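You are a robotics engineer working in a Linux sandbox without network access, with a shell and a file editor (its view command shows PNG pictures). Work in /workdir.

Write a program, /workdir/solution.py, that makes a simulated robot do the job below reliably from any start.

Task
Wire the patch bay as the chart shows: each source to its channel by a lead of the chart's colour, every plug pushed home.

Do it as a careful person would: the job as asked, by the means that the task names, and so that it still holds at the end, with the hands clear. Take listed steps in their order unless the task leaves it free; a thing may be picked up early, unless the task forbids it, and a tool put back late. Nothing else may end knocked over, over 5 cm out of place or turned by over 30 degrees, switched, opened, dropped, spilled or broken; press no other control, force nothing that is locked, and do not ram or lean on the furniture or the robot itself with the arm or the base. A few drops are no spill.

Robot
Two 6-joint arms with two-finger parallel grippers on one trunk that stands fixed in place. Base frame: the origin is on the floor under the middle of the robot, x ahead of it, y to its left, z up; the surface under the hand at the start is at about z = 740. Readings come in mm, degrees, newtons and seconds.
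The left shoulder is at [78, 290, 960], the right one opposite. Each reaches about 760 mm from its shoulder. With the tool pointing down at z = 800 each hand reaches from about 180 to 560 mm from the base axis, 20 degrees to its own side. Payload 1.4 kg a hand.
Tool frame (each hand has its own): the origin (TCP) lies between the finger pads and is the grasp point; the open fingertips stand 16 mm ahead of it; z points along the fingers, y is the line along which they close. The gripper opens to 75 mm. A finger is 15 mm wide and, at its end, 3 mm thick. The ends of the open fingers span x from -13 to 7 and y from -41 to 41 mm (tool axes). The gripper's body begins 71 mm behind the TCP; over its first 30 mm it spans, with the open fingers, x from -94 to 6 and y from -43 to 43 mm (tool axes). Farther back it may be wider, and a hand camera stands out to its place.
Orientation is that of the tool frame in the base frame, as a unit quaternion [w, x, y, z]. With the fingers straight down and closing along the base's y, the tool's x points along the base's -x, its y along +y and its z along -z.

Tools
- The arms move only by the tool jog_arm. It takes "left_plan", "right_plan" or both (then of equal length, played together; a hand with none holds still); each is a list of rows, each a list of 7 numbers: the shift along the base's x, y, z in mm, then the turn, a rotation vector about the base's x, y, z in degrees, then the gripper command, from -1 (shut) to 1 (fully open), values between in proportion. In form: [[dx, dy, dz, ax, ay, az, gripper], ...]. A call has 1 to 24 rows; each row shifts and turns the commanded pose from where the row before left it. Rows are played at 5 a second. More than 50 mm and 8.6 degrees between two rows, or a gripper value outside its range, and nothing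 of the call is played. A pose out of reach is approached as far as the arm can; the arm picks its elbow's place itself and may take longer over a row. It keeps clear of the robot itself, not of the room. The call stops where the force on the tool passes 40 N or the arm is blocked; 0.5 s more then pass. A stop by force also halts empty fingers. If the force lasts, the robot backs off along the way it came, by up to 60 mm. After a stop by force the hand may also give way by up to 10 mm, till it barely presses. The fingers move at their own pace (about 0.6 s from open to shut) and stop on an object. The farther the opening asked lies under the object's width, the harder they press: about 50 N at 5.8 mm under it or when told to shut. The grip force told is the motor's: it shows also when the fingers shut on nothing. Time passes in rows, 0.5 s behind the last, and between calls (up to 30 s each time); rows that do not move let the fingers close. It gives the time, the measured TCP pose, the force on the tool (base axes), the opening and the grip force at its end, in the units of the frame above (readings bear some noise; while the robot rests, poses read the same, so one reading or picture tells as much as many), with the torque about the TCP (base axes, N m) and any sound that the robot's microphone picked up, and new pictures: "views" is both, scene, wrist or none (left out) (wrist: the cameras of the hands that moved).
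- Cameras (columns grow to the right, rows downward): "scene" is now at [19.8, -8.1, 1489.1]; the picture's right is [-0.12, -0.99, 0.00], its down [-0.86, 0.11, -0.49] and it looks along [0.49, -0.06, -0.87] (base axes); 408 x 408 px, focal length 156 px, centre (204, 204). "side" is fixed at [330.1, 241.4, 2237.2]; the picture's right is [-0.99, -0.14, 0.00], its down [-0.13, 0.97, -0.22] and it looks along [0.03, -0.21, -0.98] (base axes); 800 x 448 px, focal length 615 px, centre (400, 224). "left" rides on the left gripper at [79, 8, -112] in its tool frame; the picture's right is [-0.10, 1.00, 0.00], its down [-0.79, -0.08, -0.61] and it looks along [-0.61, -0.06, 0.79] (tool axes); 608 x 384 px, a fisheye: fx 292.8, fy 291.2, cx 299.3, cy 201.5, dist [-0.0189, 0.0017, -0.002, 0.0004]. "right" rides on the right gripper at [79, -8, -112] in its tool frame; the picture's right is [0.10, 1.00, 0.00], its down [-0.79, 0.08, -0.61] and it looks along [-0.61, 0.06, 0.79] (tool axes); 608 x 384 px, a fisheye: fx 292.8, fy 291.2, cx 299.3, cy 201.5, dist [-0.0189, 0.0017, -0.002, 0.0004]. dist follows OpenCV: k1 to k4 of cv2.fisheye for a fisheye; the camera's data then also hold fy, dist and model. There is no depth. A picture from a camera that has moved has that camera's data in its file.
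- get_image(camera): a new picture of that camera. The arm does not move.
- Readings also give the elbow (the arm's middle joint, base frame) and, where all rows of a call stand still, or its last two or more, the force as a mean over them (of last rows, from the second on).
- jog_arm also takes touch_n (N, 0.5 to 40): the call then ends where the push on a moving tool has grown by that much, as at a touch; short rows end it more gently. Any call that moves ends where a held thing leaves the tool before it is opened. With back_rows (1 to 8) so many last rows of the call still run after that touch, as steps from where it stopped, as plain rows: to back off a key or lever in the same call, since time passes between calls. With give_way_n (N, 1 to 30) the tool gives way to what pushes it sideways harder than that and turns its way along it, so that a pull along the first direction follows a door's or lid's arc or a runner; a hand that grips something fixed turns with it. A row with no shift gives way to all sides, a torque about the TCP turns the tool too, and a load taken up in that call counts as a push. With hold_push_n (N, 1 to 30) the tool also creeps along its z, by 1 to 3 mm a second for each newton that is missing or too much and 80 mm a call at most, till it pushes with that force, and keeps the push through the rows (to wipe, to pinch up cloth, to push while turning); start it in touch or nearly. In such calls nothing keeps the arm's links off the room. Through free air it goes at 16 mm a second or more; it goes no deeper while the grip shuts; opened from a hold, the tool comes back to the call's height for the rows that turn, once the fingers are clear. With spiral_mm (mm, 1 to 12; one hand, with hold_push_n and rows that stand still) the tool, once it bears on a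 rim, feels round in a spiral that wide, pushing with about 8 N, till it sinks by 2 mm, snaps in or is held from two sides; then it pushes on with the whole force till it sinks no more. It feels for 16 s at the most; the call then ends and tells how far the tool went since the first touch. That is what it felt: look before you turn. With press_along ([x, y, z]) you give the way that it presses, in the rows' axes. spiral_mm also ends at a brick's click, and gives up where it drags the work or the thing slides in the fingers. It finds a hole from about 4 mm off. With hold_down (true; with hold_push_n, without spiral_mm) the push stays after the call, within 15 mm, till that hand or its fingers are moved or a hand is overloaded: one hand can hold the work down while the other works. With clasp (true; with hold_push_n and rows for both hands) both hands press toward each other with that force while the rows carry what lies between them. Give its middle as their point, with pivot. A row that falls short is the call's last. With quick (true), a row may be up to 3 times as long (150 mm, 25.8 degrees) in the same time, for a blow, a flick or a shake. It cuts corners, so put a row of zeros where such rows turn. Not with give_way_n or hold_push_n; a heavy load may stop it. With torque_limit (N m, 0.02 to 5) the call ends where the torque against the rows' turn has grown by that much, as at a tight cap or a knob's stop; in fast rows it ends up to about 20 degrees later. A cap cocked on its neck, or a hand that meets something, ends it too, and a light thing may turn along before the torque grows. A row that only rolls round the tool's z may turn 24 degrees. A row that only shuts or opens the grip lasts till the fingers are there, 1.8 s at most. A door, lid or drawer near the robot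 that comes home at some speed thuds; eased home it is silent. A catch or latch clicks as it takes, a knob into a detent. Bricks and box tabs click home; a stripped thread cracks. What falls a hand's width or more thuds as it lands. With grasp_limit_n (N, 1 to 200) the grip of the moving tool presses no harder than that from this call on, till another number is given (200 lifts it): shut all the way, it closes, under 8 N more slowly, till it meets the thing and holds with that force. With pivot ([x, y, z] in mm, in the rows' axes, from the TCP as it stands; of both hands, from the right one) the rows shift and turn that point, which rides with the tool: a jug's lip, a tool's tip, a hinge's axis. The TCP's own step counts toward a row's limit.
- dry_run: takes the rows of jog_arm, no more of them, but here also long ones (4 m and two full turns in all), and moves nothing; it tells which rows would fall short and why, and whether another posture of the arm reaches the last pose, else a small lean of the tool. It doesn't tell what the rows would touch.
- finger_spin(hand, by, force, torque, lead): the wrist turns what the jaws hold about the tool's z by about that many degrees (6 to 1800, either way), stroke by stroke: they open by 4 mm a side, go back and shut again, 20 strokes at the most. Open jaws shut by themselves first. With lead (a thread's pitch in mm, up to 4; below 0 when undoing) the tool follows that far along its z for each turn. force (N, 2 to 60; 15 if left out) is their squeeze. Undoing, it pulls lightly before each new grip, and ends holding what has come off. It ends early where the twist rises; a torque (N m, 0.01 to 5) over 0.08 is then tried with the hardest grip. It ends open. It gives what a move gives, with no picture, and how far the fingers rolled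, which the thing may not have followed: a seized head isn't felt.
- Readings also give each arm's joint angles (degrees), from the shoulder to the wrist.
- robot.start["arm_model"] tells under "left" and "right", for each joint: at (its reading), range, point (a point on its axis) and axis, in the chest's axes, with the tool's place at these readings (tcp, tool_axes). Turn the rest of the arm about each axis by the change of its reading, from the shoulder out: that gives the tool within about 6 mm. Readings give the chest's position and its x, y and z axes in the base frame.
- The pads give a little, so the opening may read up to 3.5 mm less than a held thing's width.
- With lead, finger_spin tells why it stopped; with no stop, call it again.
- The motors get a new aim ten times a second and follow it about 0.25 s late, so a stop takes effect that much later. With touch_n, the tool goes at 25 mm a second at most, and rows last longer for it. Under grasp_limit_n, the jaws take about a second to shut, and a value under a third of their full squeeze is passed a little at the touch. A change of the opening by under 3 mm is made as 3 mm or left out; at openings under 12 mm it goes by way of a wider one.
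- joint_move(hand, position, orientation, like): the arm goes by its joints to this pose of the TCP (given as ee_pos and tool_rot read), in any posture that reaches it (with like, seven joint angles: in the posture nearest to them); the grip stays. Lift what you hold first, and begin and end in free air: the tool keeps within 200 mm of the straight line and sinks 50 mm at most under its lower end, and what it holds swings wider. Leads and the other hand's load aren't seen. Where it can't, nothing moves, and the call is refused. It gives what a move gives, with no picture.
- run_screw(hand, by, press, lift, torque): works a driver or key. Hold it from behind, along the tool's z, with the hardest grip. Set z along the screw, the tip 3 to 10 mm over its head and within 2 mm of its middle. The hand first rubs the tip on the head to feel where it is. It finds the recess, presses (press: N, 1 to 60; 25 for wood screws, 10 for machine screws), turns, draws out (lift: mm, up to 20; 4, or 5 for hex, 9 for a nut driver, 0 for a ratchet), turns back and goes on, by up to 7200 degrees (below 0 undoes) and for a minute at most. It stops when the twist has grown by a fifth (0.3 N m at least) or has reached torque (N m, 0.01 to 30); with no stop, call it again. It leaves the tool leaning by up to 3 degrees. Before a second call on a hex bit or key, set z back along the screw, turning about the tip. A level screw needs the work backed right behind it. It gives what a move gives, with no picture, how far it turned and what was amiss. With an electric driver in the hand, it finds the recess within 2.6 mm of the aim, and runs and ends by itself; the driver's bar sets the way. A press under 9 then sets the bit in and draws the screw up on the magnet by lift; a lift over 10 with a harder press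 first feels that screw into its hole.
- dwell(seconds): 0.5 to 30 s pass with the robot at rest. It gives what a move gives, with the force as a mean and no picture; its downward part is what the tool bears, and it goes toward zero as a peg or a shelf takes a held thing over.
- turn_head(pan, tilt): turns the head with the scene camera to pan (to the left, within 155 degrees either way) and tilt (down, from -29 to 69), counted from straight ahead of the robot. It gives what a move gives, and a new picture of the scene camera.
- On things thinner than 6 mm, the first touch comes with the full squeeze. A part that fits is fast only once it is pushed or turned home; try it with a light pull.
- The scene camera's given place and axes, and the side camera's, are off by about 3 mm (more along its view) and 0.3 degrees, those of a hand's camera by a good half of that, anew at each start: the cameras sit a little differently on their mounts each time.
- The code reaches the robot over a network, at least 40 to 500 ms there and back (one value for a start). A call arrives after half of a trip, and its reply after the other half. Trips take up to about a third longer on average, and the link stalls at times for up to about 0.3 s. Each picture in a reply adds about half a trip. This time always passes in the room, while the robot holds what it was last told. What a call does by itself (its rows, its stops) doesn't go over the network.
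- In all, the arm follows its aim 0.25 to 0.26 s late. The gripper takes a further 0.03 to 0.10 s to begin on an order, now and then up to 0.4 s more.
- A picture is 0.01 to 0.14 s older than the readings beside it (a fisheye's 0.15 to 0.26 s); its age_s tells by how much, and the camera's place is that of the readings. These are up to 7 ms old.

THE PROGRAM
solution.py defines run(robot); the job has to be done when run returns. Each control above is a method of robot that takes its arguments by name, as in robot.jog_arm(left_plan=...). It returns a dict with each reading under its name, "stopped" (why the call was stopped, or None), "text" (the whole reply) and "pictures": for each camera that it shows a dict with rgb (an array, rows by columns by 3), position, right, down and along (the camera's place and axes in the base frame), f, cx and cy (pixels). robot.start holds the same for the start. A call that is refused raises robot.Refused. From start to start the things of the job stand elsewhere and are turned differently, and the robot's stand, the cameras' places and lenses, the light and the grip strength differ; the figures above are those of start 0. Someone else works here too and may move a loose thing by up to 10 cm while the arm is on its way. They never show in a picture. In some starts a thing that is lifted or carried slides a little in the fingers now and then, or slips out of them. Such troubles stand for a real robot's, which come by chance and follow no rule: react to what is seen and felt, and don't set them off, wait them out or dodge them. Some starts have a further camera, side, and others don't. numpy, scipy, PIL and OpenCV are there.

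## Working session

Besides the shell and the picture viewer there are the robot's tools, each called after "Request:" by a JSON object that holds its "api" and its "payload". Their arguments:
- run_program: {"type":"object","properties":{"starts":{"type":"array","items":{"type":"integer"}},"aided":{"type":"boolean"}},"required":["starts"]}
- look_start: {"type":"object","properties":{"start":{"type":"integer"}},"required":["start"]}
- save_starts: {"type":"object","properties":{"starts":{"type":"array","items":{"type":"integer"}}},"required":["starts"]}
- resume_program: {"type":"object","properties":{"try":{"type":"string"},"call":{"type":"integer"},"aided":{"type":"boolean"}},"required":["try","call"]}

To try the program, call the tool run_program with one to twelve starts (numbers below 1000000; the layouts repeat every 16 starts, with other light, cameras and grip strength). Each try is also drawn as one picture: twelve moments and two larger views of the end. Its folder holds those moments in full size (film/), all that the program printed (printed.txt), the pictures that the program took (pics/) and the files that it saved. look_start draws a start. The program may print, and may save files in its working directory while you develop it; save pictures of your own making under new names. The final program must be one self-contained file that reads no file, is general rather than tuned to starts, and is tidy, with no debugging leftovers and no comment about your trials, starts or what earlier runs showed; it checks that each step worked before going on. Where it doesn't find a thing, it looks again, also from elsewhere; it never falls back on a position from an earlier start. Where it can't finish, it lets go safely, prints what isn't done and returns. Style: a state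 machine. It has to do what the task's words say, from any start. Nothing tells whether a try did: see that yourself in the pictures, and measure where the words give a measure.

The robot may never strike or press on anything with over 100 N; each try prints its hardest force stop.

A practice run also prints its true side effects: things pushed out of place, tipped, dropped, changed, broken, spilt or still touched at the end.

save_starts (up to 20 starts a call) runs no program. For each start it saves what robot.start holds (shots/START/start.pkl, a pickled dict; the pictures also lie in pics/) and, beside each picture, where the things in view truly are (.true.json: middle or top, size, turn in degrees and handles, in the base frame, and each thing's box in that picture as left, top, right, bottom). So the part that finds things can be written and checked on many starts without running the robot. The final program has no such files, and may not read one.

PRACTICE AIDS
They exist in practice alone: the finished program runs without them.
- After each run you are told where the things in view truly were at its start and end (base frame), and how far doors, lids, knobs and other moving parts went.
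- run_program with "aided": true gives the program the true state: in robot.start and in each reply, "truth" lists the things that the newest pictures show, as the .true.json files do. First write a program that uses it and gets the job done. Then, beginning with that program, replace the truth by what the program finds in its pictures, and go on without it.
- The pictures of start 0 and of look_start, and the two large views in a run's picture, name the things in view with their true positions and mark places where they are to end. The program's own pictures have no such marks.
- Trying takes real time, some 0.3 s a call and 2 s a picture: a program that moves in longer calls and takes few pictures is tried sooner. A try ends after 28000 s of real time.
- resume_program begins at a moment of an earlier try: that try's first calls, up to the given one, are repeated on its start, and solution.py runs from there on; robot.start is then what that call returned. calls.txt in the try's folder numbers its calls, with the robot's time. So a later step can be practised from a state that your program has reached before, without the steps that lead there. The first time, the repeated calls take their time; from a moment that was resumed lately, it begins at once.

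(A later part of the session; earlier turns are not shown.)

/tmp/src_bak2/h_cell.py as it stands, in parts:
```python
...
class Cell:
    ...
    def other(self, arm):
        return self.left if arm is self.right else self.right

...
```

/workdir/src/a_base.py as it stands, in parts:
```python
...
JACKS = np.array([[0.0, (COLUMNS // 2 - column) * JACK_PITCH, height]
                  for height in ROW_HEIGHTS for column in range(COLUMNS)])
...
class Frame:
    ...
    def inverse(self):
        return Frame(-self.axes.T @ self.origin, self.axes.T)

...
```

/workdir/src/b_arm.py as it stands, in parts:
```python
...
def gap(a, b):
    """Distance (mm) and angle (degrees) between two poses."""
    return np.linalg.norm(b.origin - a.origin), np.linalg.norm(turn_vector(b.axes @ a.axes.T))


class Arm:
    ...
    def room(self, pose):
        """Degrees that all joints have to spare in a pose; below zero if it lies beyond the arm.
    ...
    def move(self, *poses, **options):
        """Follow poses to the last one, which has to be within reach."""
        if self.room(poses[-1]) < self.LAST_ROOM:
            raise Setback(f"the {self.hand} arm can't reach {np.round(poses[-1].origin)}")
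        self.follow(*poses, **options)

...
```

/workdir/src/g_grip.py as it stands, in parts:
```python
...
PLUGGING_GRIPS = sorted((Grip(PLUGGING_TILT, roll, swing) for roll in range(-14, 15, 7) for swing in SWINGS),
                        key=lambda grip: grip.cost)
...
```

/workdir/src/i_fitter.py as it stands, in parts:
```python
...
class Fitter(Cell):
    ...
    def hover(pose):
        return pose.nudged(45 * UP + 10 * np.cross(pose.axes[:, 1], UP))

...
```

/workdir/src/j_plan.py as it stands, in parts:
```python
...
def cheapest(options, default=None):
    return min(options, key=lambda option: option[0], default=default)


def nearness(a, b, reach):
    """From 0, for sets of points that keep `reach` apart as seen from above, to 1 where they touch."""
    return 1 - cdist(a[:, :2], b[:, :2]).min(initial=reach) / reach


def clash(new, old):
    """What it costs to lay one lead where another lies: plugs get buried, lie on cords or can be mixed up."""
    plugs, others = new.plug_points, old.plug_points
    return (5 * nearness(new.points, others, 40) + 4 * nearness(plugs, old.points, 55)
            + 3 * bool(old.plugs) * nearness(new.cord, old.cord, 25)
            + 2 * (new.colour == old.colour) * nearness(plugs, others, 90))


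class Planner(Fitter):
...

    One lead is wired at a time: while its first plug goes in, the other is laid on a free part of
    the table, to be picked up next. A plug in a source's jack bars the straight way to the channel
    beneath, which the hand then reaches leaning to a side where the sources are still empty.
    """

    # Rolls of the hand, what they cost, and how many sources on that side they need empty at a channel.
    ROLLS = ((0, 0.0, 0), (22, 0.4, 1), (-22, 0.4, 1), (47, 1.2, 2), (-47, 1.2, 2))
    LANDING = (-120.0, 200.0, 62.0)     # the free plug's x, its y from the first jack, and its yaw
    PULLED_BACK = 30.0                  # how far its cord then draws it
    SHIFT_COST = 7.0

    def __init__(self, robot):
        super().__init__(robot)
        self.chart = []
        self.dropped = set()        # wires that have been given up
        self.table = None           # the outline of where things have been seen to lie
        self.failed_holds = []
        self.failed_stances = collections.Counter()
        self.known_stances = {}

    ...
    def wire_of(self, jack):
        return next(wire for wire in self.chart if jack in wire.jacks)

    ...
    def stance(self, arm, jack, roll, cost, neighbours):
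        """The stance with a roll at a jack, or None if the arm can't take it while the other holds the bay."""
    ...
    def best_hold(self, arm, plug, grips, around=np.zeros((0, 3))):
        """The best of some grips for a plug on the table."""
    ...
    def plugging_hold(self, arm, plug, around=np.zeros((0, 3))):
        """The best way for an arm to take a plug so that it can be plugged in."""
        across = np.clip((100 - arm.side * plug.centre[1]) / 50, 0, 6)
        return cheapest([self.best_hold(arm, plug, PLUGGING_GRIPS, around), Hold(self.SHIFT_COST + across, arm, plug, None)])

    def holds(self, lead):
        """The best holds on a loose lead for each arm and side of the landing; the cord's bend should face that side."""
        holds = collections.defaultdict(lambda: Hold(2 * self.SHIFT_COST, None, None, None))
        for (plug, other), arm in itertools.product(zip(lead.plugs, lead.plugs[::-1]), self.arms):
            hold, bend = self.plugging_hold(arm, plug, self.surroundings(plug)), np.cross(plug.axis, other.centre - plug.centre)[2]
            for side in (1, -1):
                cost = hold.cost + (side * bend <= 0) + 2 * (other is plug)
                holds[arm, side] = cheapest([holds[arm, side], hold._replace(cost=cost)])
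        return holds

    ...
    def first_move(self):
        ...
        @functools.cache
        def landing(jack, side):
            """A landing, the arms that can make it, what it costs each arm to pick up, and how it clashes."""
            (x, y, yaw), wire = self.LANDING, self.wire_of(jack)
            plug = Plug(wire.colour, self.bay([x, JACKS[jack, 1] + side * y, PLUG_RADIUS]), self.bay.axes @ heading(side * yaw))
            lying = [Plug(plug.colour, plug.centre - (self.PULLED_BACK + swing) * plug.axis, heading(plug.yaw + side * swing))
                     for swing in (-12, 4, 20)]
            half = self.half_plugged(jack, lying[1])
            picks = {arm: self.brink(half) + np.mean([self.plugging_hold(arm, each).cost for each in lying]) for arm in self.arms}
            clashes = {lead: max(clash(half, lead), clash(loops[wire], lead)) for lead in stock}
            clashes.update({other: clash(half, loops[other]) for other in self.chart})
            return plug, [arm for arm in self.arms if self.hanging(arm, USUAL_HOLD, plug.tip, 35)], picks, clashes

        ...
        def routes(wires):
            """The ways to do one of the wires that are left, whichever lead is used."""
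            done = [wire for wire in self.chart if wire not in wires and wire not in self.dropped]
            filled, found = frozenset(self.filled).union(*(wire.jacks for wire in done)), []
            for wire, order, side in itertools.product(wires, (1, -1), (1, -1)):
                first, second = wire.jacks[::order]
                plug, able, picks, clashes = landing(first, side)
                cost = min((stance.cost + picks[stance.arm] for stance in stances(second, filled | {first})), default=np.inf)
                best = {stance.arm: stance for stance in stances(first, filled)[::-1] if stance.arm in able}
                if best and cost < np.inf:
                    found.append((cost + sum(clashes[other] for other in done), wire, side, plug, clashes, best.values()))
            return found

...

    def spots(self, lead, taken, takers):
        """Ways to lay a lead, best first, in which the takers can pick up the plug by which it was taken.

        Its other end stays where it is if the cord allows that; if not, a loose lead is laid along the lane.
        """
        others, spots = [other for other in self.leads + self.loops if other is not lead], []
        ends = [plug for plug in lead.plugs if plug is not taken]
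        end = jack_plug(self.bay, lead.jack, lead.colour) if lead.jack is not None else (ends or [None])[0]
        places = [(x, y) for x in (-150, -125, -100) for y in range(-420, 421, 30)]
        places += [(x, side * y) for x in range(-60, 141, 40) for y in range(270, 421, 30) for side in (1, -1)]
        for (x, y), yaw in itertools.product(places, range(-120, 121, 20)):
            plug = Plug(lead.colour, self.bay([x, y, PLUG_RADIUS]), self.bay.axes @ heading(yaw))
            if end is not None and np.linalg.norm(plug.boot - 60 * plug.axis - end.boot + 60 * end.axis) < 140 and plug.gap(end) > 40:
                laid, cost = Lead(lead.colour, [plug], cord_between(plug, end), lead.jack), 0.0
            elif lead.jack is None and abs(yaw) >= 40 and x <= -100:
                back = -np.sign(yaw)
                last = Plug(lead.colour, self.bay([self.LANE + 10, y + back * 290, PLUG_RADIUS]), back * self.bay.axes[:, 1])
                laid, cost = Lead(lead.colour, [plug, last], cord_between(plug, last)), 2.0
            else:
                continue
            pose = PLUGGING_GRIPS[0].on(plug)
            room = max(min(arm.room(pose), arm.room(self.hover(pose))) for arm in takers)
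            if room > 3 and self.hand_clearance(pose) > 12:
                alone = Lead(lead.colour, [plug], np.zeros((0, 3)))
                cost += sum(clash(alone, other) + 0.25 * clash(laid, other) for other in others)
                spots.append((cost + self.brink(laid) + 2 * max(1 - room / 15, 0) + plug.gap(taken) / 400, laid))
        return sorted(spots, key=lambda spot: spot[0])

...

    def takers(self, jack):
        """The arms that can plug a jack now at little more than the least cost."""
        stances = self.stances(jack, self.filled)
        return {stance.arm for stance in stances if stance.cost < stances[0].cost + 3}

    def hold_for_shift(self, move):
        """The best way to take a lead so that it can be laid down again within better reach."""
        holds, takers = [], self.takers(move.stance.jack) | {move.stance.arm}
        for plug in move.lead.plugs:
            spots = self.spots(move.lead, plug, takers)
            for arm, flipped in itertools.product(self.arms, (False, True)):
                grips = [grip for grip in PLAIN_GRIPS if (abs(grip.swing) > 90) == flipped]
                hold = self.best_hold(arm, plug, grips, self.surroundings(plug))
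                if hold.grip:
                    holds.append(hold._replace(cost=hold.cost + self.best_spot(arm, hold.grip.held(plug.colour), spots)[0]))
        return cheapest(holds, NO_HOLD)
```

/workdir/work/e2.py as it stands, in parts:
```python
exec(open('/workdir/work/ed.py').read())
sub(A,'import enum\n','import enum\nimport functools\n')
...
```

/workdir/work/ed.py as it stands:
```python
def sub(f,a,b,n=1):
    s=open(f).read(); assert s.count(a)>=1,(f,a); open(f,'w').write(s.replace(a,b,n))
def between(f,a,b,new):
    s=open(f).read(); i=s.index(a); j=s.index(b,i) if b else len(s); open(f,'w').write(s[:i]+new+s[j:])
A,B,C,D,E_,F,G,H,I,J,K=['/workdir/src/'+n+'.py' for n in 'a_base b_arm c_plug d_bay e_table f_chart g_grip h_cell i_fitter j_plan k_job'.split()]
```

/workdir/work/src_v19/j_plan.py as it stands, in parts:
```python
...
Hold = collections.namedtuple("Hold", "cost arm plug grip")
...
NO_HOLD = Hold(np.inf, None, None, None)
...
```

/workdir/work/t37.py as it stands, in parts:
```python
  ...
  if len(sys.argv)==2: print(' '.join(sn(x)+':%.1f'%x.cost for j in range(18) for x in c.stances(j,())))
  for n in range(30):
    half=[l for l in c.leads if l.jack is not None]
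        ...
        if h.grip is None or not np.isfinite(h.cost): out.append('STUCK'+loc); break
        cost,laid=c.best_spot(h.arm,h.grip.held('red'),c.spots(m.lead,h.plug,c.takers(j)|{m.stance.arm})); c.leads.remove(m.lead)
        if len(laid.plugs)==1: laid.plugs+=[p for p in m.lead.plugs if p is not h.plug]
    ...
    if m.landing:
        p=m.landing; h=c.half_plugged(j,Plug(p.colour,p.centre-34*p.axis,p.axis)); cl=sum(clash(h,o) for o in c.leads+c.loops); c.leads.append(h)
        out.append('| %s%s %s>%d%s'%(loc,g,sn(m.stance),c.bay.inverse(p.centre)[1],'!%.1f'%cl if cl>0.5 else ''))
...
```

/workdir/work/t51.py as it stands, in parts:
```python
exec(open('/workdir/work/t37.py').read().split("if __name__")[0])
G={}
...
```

View /workdir/work/m.png

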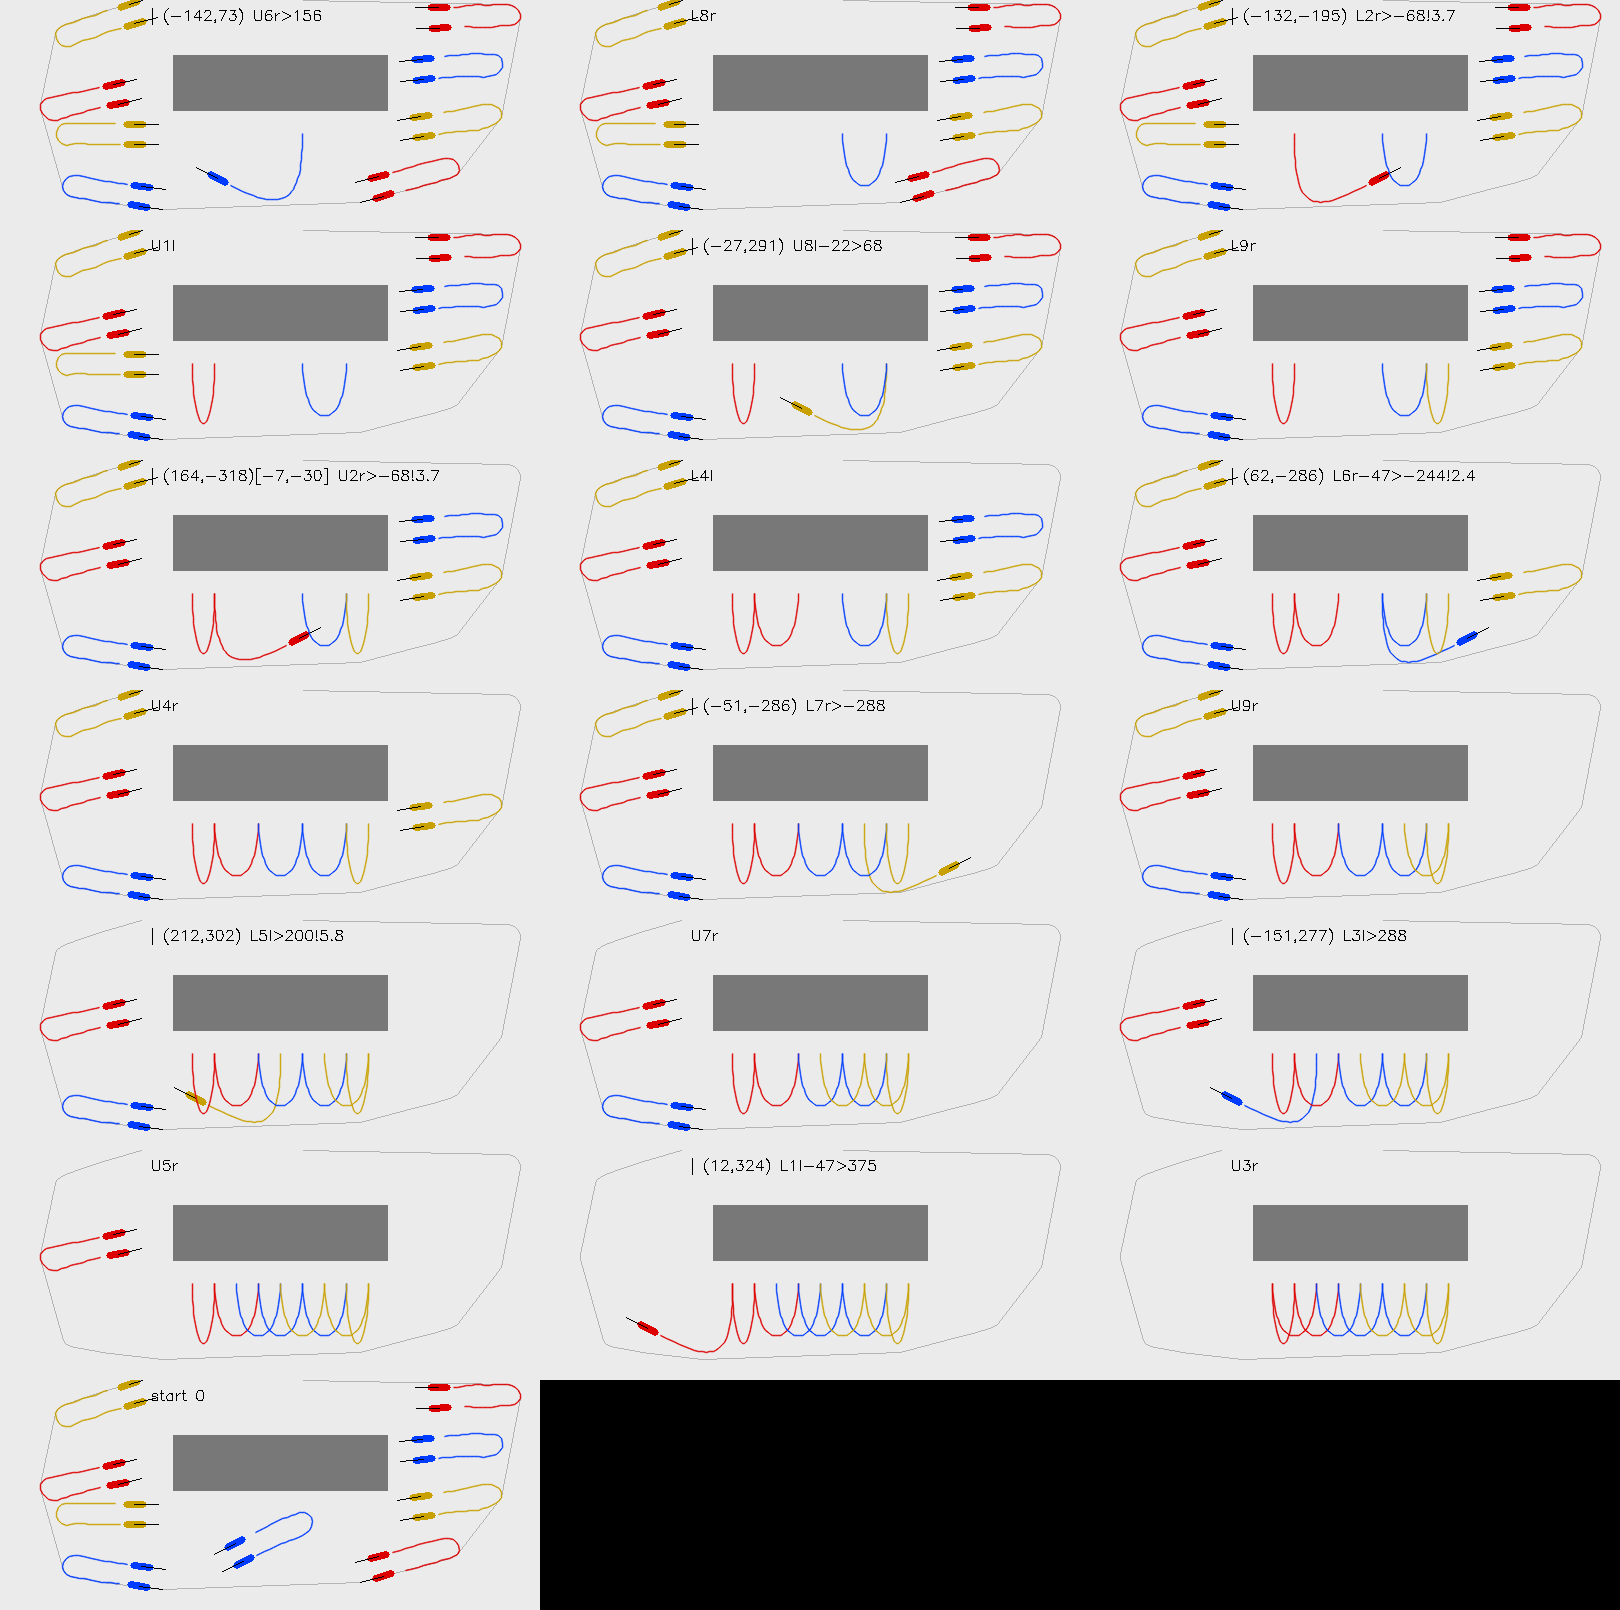

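```bash
cd /workdir; cat > work/e3.py <<'E'
exec(open('/workdir/work/ed.py').read())
sub(J,'5 * nearness(new.points, others, 40) + 4 * nearness(plugs, old.points, 55)','10 * nearness(new.points, others, 40) + 16 * nearness(plugs, old.points, 60) ** 2')
E
python3 work/e3.py; (python3 work/t37.py 0 1 2 3 4 5 6 > work/o1.txt &  python3 work/t37.py 7 8 9 10 11 12 13 > work/o2.txt; wait); cat work/o1.txt work/o2.txt
```

```text
Still running in the background as job /tmp/bash_jobs.1000/a8fa9e855078 (pid 7185).
```

```bash
cd /workdir; cat work/o1.txt work/o2.txt; ps aux | grep t37 | head; cat /tmp/bash_jobs.1000/a8fa9e855078/stderr | tail
```

```text
0 179s total 36.8 | (-142,73) L6r>156 U4r | (-132,-195) L4r+47>-156 U2l | (62,-286) L8r>-332 U6r | (-51,-286) U8r>-332 L9r SHIFT y(212,302) l(48,0,10) c0.5->(140,300,-63) SHIFT y(-27,291) l(20,0,0) c0.2->(-59,360,-83) SHIFT y(-59,360) l(20,0,-180) c0.2->(-100,240,-103) SHIFT y(140,300) l(35,0,0) c0.0->(140,300,-63) SHIFT y(-100,240) r(35,0,-180) c0.1->(-100,240,-103) SHIFT y(-100,240) r(35,0,-180) c0.1->(-100,240,-103) SHIFT y(-100,240) r(35,0,-180) c0.1->(-100,240,-103) SHIFT y(-100,240) r(35,0,-180) c0.1->(-100,240,-103) SHIFT y(-100,240) r(35,0,-180) c0.1->(-100,240,-103) SHIFT y(-100,240) r(35,0,-180) c0.1->(-100,240,-103) SHIFT y(140,300) l(35,0,0) c0.0->(140,300,-63) SHIFT y(140,300) l(35,0,0) c0.0->(140,300,-63) SHIFT y(140,300) l(35,0,0) c0.0->(140,300,-63) SHIFT y(-100,240) r(35,0,-180) c0.1->(-100,240,-103) SHIFT y(-100,240) r(35,0,-180) c0.1->(-100,240,-103) SHIFT y(-100,240) r(35,0,-180) c0.1->(-100,240,-103) SHIFT y(-100,240) r(35,0,-180) c0.1->(-100,240,-103) SHIFT y(-100,240) r(35,0,-180) c0.1->(-100,240,-103) SHIFT y(-100,240) r(35,0,-180) c0.1->(-100,240,-103) SHIFT y(-100,240) r(35,0,-180) c0.1->(-100,240,-103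) SHIFT y(-100,240) r(35,0,-180) c0.1->(-100,240,-103) SHIFT y(-100,240) r(35,0,-180) c0.1->(-100,240,-103)
1 14s total 58.8 | (-103,-92) L8r>68 U6r | (-95,-242)[0,-40] L7r>112!4.2 U9r | (-201,185) U4l>244 L6r+47 | (-74,333) L5l>200!2.3 U7r | (64,-296)[0,-30] U5r>200!2.3 L3r | (-78,191) L4l-47>244 U2r SHIFT r(133,-279) r(48,0,-20) c13.2->(-100,389,58) | (-100,389) L1l>376 U3r SHIFT r(-156,-213) r(20,0,-180) c16.5->(-150,180,-121) | (-150,180) L2l-47>332 U1l | (-76,-245)[0,-40] U8r>-332 L9r+47
2 8s total 37.5 | (-95,48) L8r>68!4.0 U6r | (-141,176) U8l-47>68!3.0 L9r | (-188,272) L6l-47>156 U4r | (-130,-189)[0,-30] L4r-47>244 U2r | (-86,-269) L7r>-288 U9r | (143,318) L5l>200!2.8 U7r | (81,-331) L3r>288 U5r | (156,-288)[-14,-50] U3r>288 L1l | (-2,300) L2l-47>332 U1l
3 102s total 42.9 | (-116,96) L6r>156!1.8 U4r | (-159,-157) L4r+47>-156 U2l | (-136,265) L3l>288 U5r | (140,-311) U3r>-112!2.8 L1l | (-7,-291) L5r+47>-199 U7r SHIFT y(-12,239) l(20,0,0) c9.6->(-150,-120,-39) | (-150,-120) L7r+47>-287 U9r | (21,289) L2l-47>331 U1l | (66,-284) L8r>-332 U6r SHIFT y(232,272) l(48,21,30) c5.6->(139,269,-59) SHIFT y(139,269) l(35,0,0) c0.1->(140,299,-59) SHIFT y(140,299) l(35,0,0) c0.0->(140,299,-59) SHIFT y(140,299) l(35,0,0) c0.0->(140,299,-59) SHIFT y(140,299) l(35,0,0) c0.0->(140,299,-59) SHIFT y(140,299) l(35,0,0) c0.0->(140,299,-59) SHIFT y(140,299) l(35,0,0) c0.0->(140,299,-59) SHIFT y(140,299) l(35,0,0) c0.0->(140,299,-59) SHIFT y(140,299) l(35,0,0) c0.0->(140,299,-59) SHIFT y(140,299) l(35,0,0) c0.0->(140,299,-59) SHIFT y(140,299) l(35,0,0) c0.0->(140,299,-59) SHIFT y(140,299) l(35,0,0) c0.0->(140,299,-59) SHIFT y(140,299) l(35,0,0) c0.0->(140,299,-59)
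4 97s total 55.8 | (-107,-6) L8r>67!9.9 U6r | (-174,271) U4l>243!6.7 L6r+47 | (-106,165) L4l-47>243 U2r | (-22,336) L5l>199!2.8 U7r | (56,-295) L3r>287 U5r | (-208,-203) U3r>287 L1l | (-113,-190) L7r+47>-287 U9r SHIFT r(138,-308) r(48,-7,-20) c15.2->(-100,419,39) | (-100,419) L2l-47>331 U1l SHIFT y(128,315) l(35,7,20) c1.1->(100,329,-80) SHIFT y(100,329) l(35,0,0) c0.0->(100,329,-80) SHIFT y(100,329) l(35,0,0) c0.0->(100,329,-80) SHIFT y(100,329) l(35,0,0) c0.0->(100,329,-80) SHIFT y(100,329) l(35,0,0) c0.0->(100,329,-80) SHIFT y(100,329) l(35,0,0) c0.0->(100,329,-80) SHIFT y(100,329) l(35,0,0) c0.0->(100,329,-80) SHIFT y(100,329) l(35,0,0) c0.0->(100,329,-80) SHIFT y(100,329) l(35,0,0) c0.0->(100,329,-80) SHIFT y(100,329) l(35,0,0) c0.0->(100,329,-80) SHIFT y(100,329) l(35,0,0) c0.0->(100,329,-80) SHIFT y(100,329) l(35,0,0) c0.0->(100,329,-80) SHIFT y(100,329) l(35,0,0) c0.0->(100,329,-80)
5 14s total 41.3 | (-113,-19) L3r>-111 U5l | (-152,-239) U2r>-67!2.8 L4l | (-92,254) U4l>243 L6r | (129,-332)[-7,-30] U3r>-111!2.8 L1l | (54,313) L2l-47>332 U1l | (-110,-241) L5r+47>-199 U7l | (28,-313) U6r>-244 L8r SHIFT y(219,298) l(48,7,30) c18.0->(-125,239,64) | (-125,239) L7r+47>-287 U9r SHIFT y(1,297) l(20,0,0) c17.3->(-99,270,44) | (-99,270) L9r+47>-376 U8r
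6 9s total 44.3 | (29,306) U7l-47>111!2.4 L5r | (-118,246) U4l-22>243!2.9 L6r | (-32,121)[-7,-40] U5r>199 L3r | (151,-314)[-7,-30] L4r-47>243 U2r | (-80,-168)[0,-30] U3r>287 L1l | (115,285) L2l-47>331 U1l | (30,-319)[-14,-20] U6r>-243 L8r | (-56,-287)[0,-30] L7r+47>-287 U9r | ? U8r>-331 L9r+47
7 134s total 52.1 | (-121,66) L3r>-112!1.3 U5l | (-111,-212) L4r>-156 U2l | (-187,206) U4l>-156 L6l | (172,-283)[-14,-40] U3r>-112!2.8 L1l SHIFT y(221,293) l(48,7,30) c14.3->(-100,-120,-43) | (-100,-120) L5r+47>-200 U7l | (121,-317) U6r>-244 L8l | (50,-313) L7r+47>-288 U9r SHIFT y(-65,294) l(5,0,0) c0.2->(-60,360,56) SHIFT y(-60,360) l(5,0,0) c0.0->(-60,300,-83) SHIFT y(-60,300) l(20,0,0) c0.0->(-60,300,-83) SHIFT y(-60,300) l(20,0,0) c0.0->(-60,300,-83) SHIFT y(-60,300) l(20,0,0) c0.0->(-60,300,-83) SHIFT y(-60,300) l(20,0,0) c0.0->(-60,300,-83) SHIFT y(-60,300) l(20,0,0) c0.0->(-60,300,-83) SHIFT y(-60,300) l(20,0,0) c0.0->(-60,300,-83) SHIFT y(-60,300) l(20,0,0) c0.0->(-60,300,-83) SHIFT y(-60,300) l(20,0,0) c0.0->(-60,300,-83) SHIFT y(-60,300) l(20,0,0) c0.0->(-60,300,-83) SHIFT y(-60,300) l(20,0,0) c0.0->(-60,300,-83) SHIFT y(-60,300) l(20,0,0) c0.0->(-60,300,-83) SHIFT y(-60,300) l(20,0,0) c0.0->(-60,300,-83) SHIFT y(-60,300) l(20,0,0) c0.0->(-60,300,-83)
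8 126s total 59.7 | (-57,118) L8r>67!6.5 U6r | (-142,188) L6l-47>156!1.1 U4r | (-96,256) L7l>112!2.8 U9r | (181,314) L5l>200 U7r | (71,-309) U5r>200 L3r SHIFT r(183,-325) r(48,-7,-10) c10.9->(-100,389,61) | (-100,389) L4l-47>244 U2r SHIFT r(-115,-199) r(20,0,0) c0.2->(-149,-269,-78) SHIFT r(-149,-269) r(20,0,0) c0.0->(-149,-269,-78) SHIFT r(-149,-269) r(20,0,0) c0.0->(-149,-269,-78) SHIFT r(-149,-269) r(20,0,0) c0.0->(-149,-269,-78) SHIFT r(-149,-269) r(20,0,0) c0.0->(-149,-269,-78) SHIFT r(-149,-269) r(20,0,0) c0.0->(-149,-269,-78) SHIFT r(-149,-269) r(20,0,0) c0.0->(-149,-269,-78) SHIFT r(-149,-269) r(20,0,0) c0.0->(-149,-269,-78) SHIFT r(-149,-269) r(20,0,0) c0.0->(-149,-269,-78) SHIFT r(-149,-269) r(20,0,0) c0.0->(-149,-269,-78) SHIFT r(-149,-269) r(20,0,0) c0.0->(-149,-269,-78) SHIFT r(-149,-269) r(20,0,0) c0.0->(-149,-269,-78) SHIFT r(-149,-269) r(20,0,0) c0.0->(-149,-269,-78) SHIFT r(-149,-269) r(20,0,0) c0.0->(-149,-269,-78) SHIFT r(-149,-269) r(20,0,0) c0.0->(-149,-269,-78) SHIFT r(-149,-269) r(20,0,0) c0.0->(-149,-269,-78) SHIFT r(-149,-269) r(20,0,0) c0.0->(-149,-269,-78)
9 16s total 60.2 | (-36,-44) L3r>-112!5.4 U5r | (-168,237) L5l-47>199!37.3 U7r | (-103,164) U4l>243!24.4 [0,-30]L6r | (-181,-198)[0,-30] L4r-47>243!24.4 [0,-30]U2r | (52,-334) U6r>-244 L8r | (-13,-325) L7r+47>-287 U9r SHIFT y(154,327) l(48,7,30) c2.4->(140,330,-59) | (-132,254)[0,30] U8r>-332 L9r+47 | (154,-292)[-14,-50] U3r>287 L1l | (75,283) L2l-47>332 U1r
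10 121s total 46.3 | (-152,66) L6r>156!2.2 U4r | (-63,-145) L4r+47>-156 U2r | (-132,260) L3l>288 U5r | (111,-338)[-14,-20] U3r>-112!2.8 L1l | (-32,-270) L5r+47>-199 U7r | (64,-290) U6r>-243 L8r SHIFT y(-8,287) l(20,0,0) c12.6->(-150,209,44) | (-150,209) L7r+47>-288 U9r SHIFT y(205,287) l(48,0,10) c0.3->(140,330,-55) SHIFT y(140,330) l(35,0,0) c0.1->(140,330,-55) SHIFT y(140,330) l(35,0,0) c0.1->(140,330,-55) SHIFT y(140,330) l(35,0,0) c0.1->(140,330,-55) SHIFT y(140,330) l(35,0,0) c0.1->(140,330,-55) SHIFT y(140,330) l(35,0,0) c0.1->(140,330,-55) SHIFT y(140,330) l(35,0,0) c0.1->(140,330,-55) SHIFT y(140,330) l(35,0,0) c0.1->(140,330,-55) SHIFT y(140,330) l(35,0,0) c0.1->(140,330,-55) SHIFT y(140,330) l(35,0,0) c0.1->(140,330,-55) SHIFT y(140,330) l(35,0,0) c0.1->(140,330,-55) SHIFT y(140,330) l(35,0,0) c0.1->(140,330,-55) SHIFT y(140,330) l(35,0,0) c0.1->(140,330,-55) SHIFT y(140,330) l(35,0,0) c0.1->(140,330,-55) SHIFT y(140,330) l(35,0,0) c0.1->(140,330,-55)
11 14s total 31.9 | (-67,43) L8r>68!3.6 U6r | (-76,178) L6l-47>155 U4r | (-69,-216) L4r-47>244 U2r | (-2,-295)[0,-30] U8r>-331 L9r | (-60,302)[7,30] L7r>-287 U9r | (114,335) L5l>200!2.8 U7r | (124,-306) L3r>288 U5r SHIFT r(290,-276) r(48,-14,-50) c16.8->(-100,420,33) | (-100,420) L1l>376 U3r | (38,304) L2l-47>332 U1l
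12 16s total 46.4 | (-141,17) U4r>-155 L6l | (90,-296) U6r>156!2.7 L8r | (62,-296) U8r>-332 L9r | (-82,275) L7l>112!2.8 U9r | (103,293) U7l>112!2.8 L5r | (-157,246) U5l>200 L3r | (53,306) L4l-47>244 U2r SHIFT r(214,-293) r(20,-7,-10) c18.2->(-150,-239,-65) | (-150,-239) L1l>375 U3l SHIFT r(-24,-286) r(5,0,0) c17.2->(-99,-270,-65) | (-99,-270) L2l-47>331 U1l
13 171s total 49.7 | (-133,-22) L6r>-244!1.8 U4l | (-94,-187) L4r+47>-156 U2l | (151,-312) U6r>-244 L8l SHIFT y(204,323) l(5,14,10) c18.9->(-100,420,96) SHIFT y(-133,183) l(20,0,0) c4.0->(-20,360,76) | (38,-331) U8r>-332 L9r SHIFT y(-100,420) l(20,0,0) c5.3->(-60,419,76) SHIFT y(-60,419) l(20,0,0) c5.2->(-60,419,76) SHIFT y(-60,419) l(20,0,0) c5.2->(-60,419,76) SHIFT y(-60,419) l(20,0,0) c5.2->(-60,419,76) SHIFT y(-60,419) l(20,0,0) c5.2->(-60,419,76) SHIFT y(-60,419) l(20,0,0) c5.2->(-60,419,76) SHIFT y(-60,419) l(20,0,0) c5.2->(-60,419,76) SHIFT y(-60,419) l(20,0,0) c5.2->(-60,419,76) SHIFT y(-60,419) l(20,0,0) c5.2->(-60,419,76) SHIFT y(-60,419) l(20,0,0) c5.2->(-60,419,76) SHIFT y(-60,419) l(20,0,0) c5.2->(-60,419,76) SHIFT y(-60,419) l(20,0,0) c5.2->(-60,419,76) SHIFT y(-60,419) l(20,0,0) c5.2->(-60,419,76) SHIFT y(-60,419) l(20,0,0) c5.2->(-60,419,76) SHIFT y(-60,419) l(20,0,0) c5.2->(-60,419,76) SHIFT y(-60,419) l(20,0,0) c5.2->(-60,419,76) SHIFT y(-60,419) l(20,0,0) c5.2->(-60,419,76) SHIFT y(-60,419) l(20,0,0) c5.2->(-60,419,76) SHIFT y(-60,419) l(20,0,0) c5.2->(-60,419,76) SHIFT y(-60,419) l(20,0,0) c5.2->(-60,419,76)
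agent     7328  0.0  0.0   4320  2684 ?        S    11:01   0:00 grep t37
```

```bash
cd /workdir; cat > work/e4.py <<'E'
exec(open('/workdir/work/ed.py').read())
sub(J,'10 * nearness(new.points, others, 40) + 16 * nearness(plugs, old.points, 60) ** 2','12 * nearness(new.points, others, 36) + 8 * nearness(plugs, old.cord, 55) ** 2')
sub(J,'''    LANDING = (-120.0, 200.0, 62.0)     # the free plug's x, its y from the first jack, and its yaw
    PULLED_BACK = 30.0                  # how far its cord then draws it
''','''    # Landings of the free plug: its x, its y from the first jack, its yaw, and how far its cord then draws it back.
    LANDINGS = ((-120, 200, 62, 30), (-135, 105, 60, -18))
''')
sub(J,'''        return cheapest([self.best_hold(arm, plug, PLUGGING_GRIPS, around), Hold(self.SHIFT_COST + across, arm, plug, None)])''',
'''        failed = sum(old.arm is arm and old.grip is None and old.plug.gap(plug) < 60 for old in self.failed_holds)
        shift = Hold(self.SHIFT_COST + across + 4 * failed, arm, plug, None)
        return cheapest([self.best_hold(arm, plug, PLUGGING_GRIPS, around), shift])''')
sub(J,'holds = collections.defaultdict(lambda: Hold(2 * self.SHIFT_COST, None, None, None))','holds = collections.defaultdict(lambda: NO_HOLD if lead.plugs else Hold(self.SHIFT_COST, None, None, None))')
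sub(J,'def landing(jack, side):','def landing(jack, side, shape):')
sub(J,'(x, y, yaw), wire = self.LANDING, self.wire_of(jack)','(x, y, yaw, drawn), wire = shape, self.wire_of(jack)')
sub(J,'(self.PULLED_BACK + swing)','(drawn + swing)')
sub(J,'for wire, order, side in itertools.product(wires, (1, -1), (1, -1)):','for wire, order, side, shape in itertools.product(wires, (1, -1), (1, -1), self.LANDINGS):')
sub(J,'landing(first, side)','landing(first, side, shape)')
sub(J,'''    def spots(self, lead, taken, takers):
        """Ways to lay a lead, best first, in which the takers can pick up the plug by which it was taken.
''','''    def spots(self, lead, taken, taker):
        """Ways to lay a lead, best first, in which an arm can pick up the plug by which it was taken.
''')
sub(J,'room = max(min(arm.room(pose), arm.room(self.hover(pose))) for arm in takers)','room = min(taker.room(pose), taker.room(self.hover(pose)))')
sub(J,'cost += sum(clash(alone, other) + 0.25 * clash(laid, other) for other in others)','cost += sum(clash(alone, other) + (0.5 if other.plugs else 0.04) * clash(laid, other) for other in others)')
between(J,'    def takers(','    def hold_for_shift','')
sub(J,'''        holds, takers = [], self.takers(move.stance.jack) | {move.stance.arm}
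''','''        holds = []
''')
sub(J,'self.spots(move.lead, plug, takers)','self.spots(move.lead, plug, move.stance.arm)')
sub('/workdir/work/t37.py','c.takers(j)|{m.stance.arm}','m.stance.arm')
sub('/workdir/work/t37.py','for n in range(30):','for n in range(23):')
sub('/workdir/work/t37.py',"p.centre-34*p.axis","p.centre-(34 if abs(c.bay.inverse(p.centre)[1]-JACKS[j,1])>150 else -14)*p.axis")
E
python3 work/e4.py; (timeout 280 python3 work/t37.py 0 1 2 3 4 5 6 > work/o1.txt & timeout 280 python3 work/t37.py 7 8 9 10 11 12 13 > work/o2.txt; wait); cat work/o1.txt work/o2.txt | cut -c1-520
```

```text
0 10s total 16.6 | (-142,73) U6r>61 L8r | (-132,-195) U1r+47>71 L2l | (212,302) U8l-22>68 L9r | (-27,291) L7l>16 U9r | (164,-318)[-7,-30] U2r>27!2.5 L4l | (62,-286) L6r-47>-244!4.0 U4r | (-51,-286) U7r>-288 L5r | (-151,277) L3l>288 U5r | (12,324) L1l-47>375 U3r
1 15s total 36.4 | (-103,-92) L8r>68 U6r | (-95,-242)[0,-40] L7r>112 U9r | (-201,185) L6l-47>60 U4r | (-74,333) L5l>200 U7r | (-78,191) L4l-47>244 U2r | (64,-296)[0,-30] L3r>193 U5r | (133,-279) U3r>193 L1l SHIFT r(-156,-213) r(20,0,-180) c5.7->(-150,-210,-81) | (-150,-210) L2l-47>332 U1l | (-76,-245)[0,-40] U8r>-237 L9r+47
2 12s total 29.5 | (-95,48) U4r>-61 L6r | (-141,176) L5l>105 U7r | (-130,-189)[0,-30] L4r-47>149 U2r | (143,318) L7l-47>112!8.0 U9r | (81,-331) L8r>-332!1.1 U6r | (-86,-269) L9r+47>-281 U8r | (-188,272) L3l>288 U5r | (156,-288)[-14,-50] U3r>288 L1l | (-2,300) L2l-47>332 U1l
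3 11s total 22.0 | (-116,96) L6r>61 U4r | (-159,-157) L4r+47>-156 U2l | (-12,239) L5l>-105 U7l | (232,272)[14,40] L7l-47>111!8.0 U9r | (66,-284) L8r>-332 U6r | (-136,265) L3l>193 U5r | (140,-311) U3r>193 L1l | (-7,-291) U8r>-332 L9r+47 | (21,289) L2l-47>236 U1l
4 17s total 38.7 | (-107,-6) U4r>-61!0.8 L6r | (-22,336) U7l-22>16!7.5 L5r | (-174,271) L3l>287!6.0 U5r | (-106,165) U1l>375 L2r | (-208,-203) L4r-47>243!2.9 U2r | (-113,-190) L7r+47>-287 U9r | (138,-308) U3r>287 L1l-47 | (56,-295) L8r>-331 U6r SHIFT y(128,315) l(35,7,20) c4.7->(-100,299,39) | (-100,299) U8r>-331 L9r+47
5 11s total 20.5 | (-113,-19) U6r>61 L8r | (219,298)[7,30] L7l>112 U9r | (129,-332)[-7,-30] U2r>26!2.5 L4l | (-92,254) U4l>243 L6r+47 | (1,297) L5l>199!1.1 U7r | (28,-313) L3r>192 U5r | (-152,-239) U3r>192 L1l | (54,313) L2l-47>236 U1l | (-110,-241) L9r+47>-376 U8r
6 14s total 30.2 | (-32,121) L6r>61 U4r | (29,306) U7l-47>111!1.1 L5r | (-118,246) L3l>192 U5r | (-80,-168)[0,-30] L2r>331 U1l | (151,-314)[-7,-30] L4r-47>-155!1.1 U2r | (115,285) L1l-47>280 U3r | (-56,-287)[0,-30] L7r+47>-192 U9r | (30,-319)[-14,-20] L8r>-236 U6r | ? U8r>-236 L9r+47
7 11s total 30.2 | (-121,66) U4r>-61 L6l | (-111,-212) L4r+47>-156 U2l | (-187,206) U6l>-149 L8l | (50,-313) L9r>-281 U8r | (221,293)[0,50] L7l>112!8.0 U9r | (-65,294) L5l>200!11.8 U7r | (121,-317) L3r>193!12.7 U5r | (172,-283)[-14,-40] U3r>193!10.7 L1l | (29,340) L2l-47>237!10.6 U1l
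8 12s total 30.1 | (-57,118) U4r>-60 L6l | (-115,-199) L4r+47>-156 U2l | (-96,256) L5l>-105 U7r | (181,314) L7l-47>112!11.0 U9r | (71,-309) L8r>-332 U6r | (-35,-325) U8r>-332 L9r+47 | (-142,188) L3l>193 U5r | (183,-325) U3r>193 L1l | (44,314) L2l-47>237 U1l
9 17s total 37.1 | (-36,-44) U4r>-61 L6r | (-103,164) U6l-22>155 L8r | (-168,237) U7l-47>112!1.1 L5r | (-181,-198)[0,-30] L4r-47>148!7.7 U2r | (52,-334)[-7,-30] L3r>192!11.2 U5r | (154,-292)[-14,-50] U3r>192!11.2 L1l | (-13,-325) L7r+47>-287 U9r | (75,283) L2l-47>236!12.8 U1r SHIFT y(154,327) l(48,7,30) c17.1->(-150,-150,-59) | (-132,254)[0,30] U8r>-332!11.1 L9r+47
10 9s total 29.8 | (-152,66) U6r>60 L8r | (-63,-145) L2r>27!2.5 U1l | (-8,287) U8l-22>68 L9r | (205,287) L7l>17 U9r | (111,-338)[-14,-20] U2r>27!2.5 L4l | (64,-290) L6r-47>-243!4.0 U4r | (-32,-270) U7r>-288 L5r | (-132,260) L3l>288 U5r | (49,298) L1l-47>281 U3r
11 17s total 26.5 | (-67,43) U4r>-61 L6r | (-76,178) U6l-22>155 L8r | (-69,-216) L4r-47>244 U2r | (-60,302)[7,30] L9r>-281 U8r | (-2,-295)[0,-30] U9r>-281 L7r | (114,335) L5l>200!1.1 U7r | (124,-306) L3r>288 U5r SHIFT r(290,-276) r(48,-14,-50) c9.9->(-100,-300,-86) | (-100,-300) U3r>288 L1l | (38,304) L2l-47>332 U1l
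12 12s total 30.5 | (-141,17) U6r>-149 L8l | (103,293) L7l>112 U9r | (214,-293) L2r>27!2.5 U1l | (-24,-286) U2r>27!2.5 L4l | (90,-296) L6r+47>-243!1.1 U4l | (62,-296) L9r-47>-281 U8r | (-82,275) U7l>-193!7.3 L5l | (-157,246) L3l>287 U5r | (53,306) L1l-47>375 U3l
13 11s total 29.4 | (-133,-22) L6r>-244!0.6 U4l | (-133,183) L5l>199 U7r | (-94,-187) L4r+47>148 U2r | (204,323)[14,40] L7l-47>112!8.0 U9r | (151,-312) L8r>-237 U6r | (38,-331) U8r>-237 L9r+47 | (-174,292) L3l>288 U5r | (235,-296)[-7,-40] U3r>192 L1l | (39,295) L2l-47>332 U1l
```

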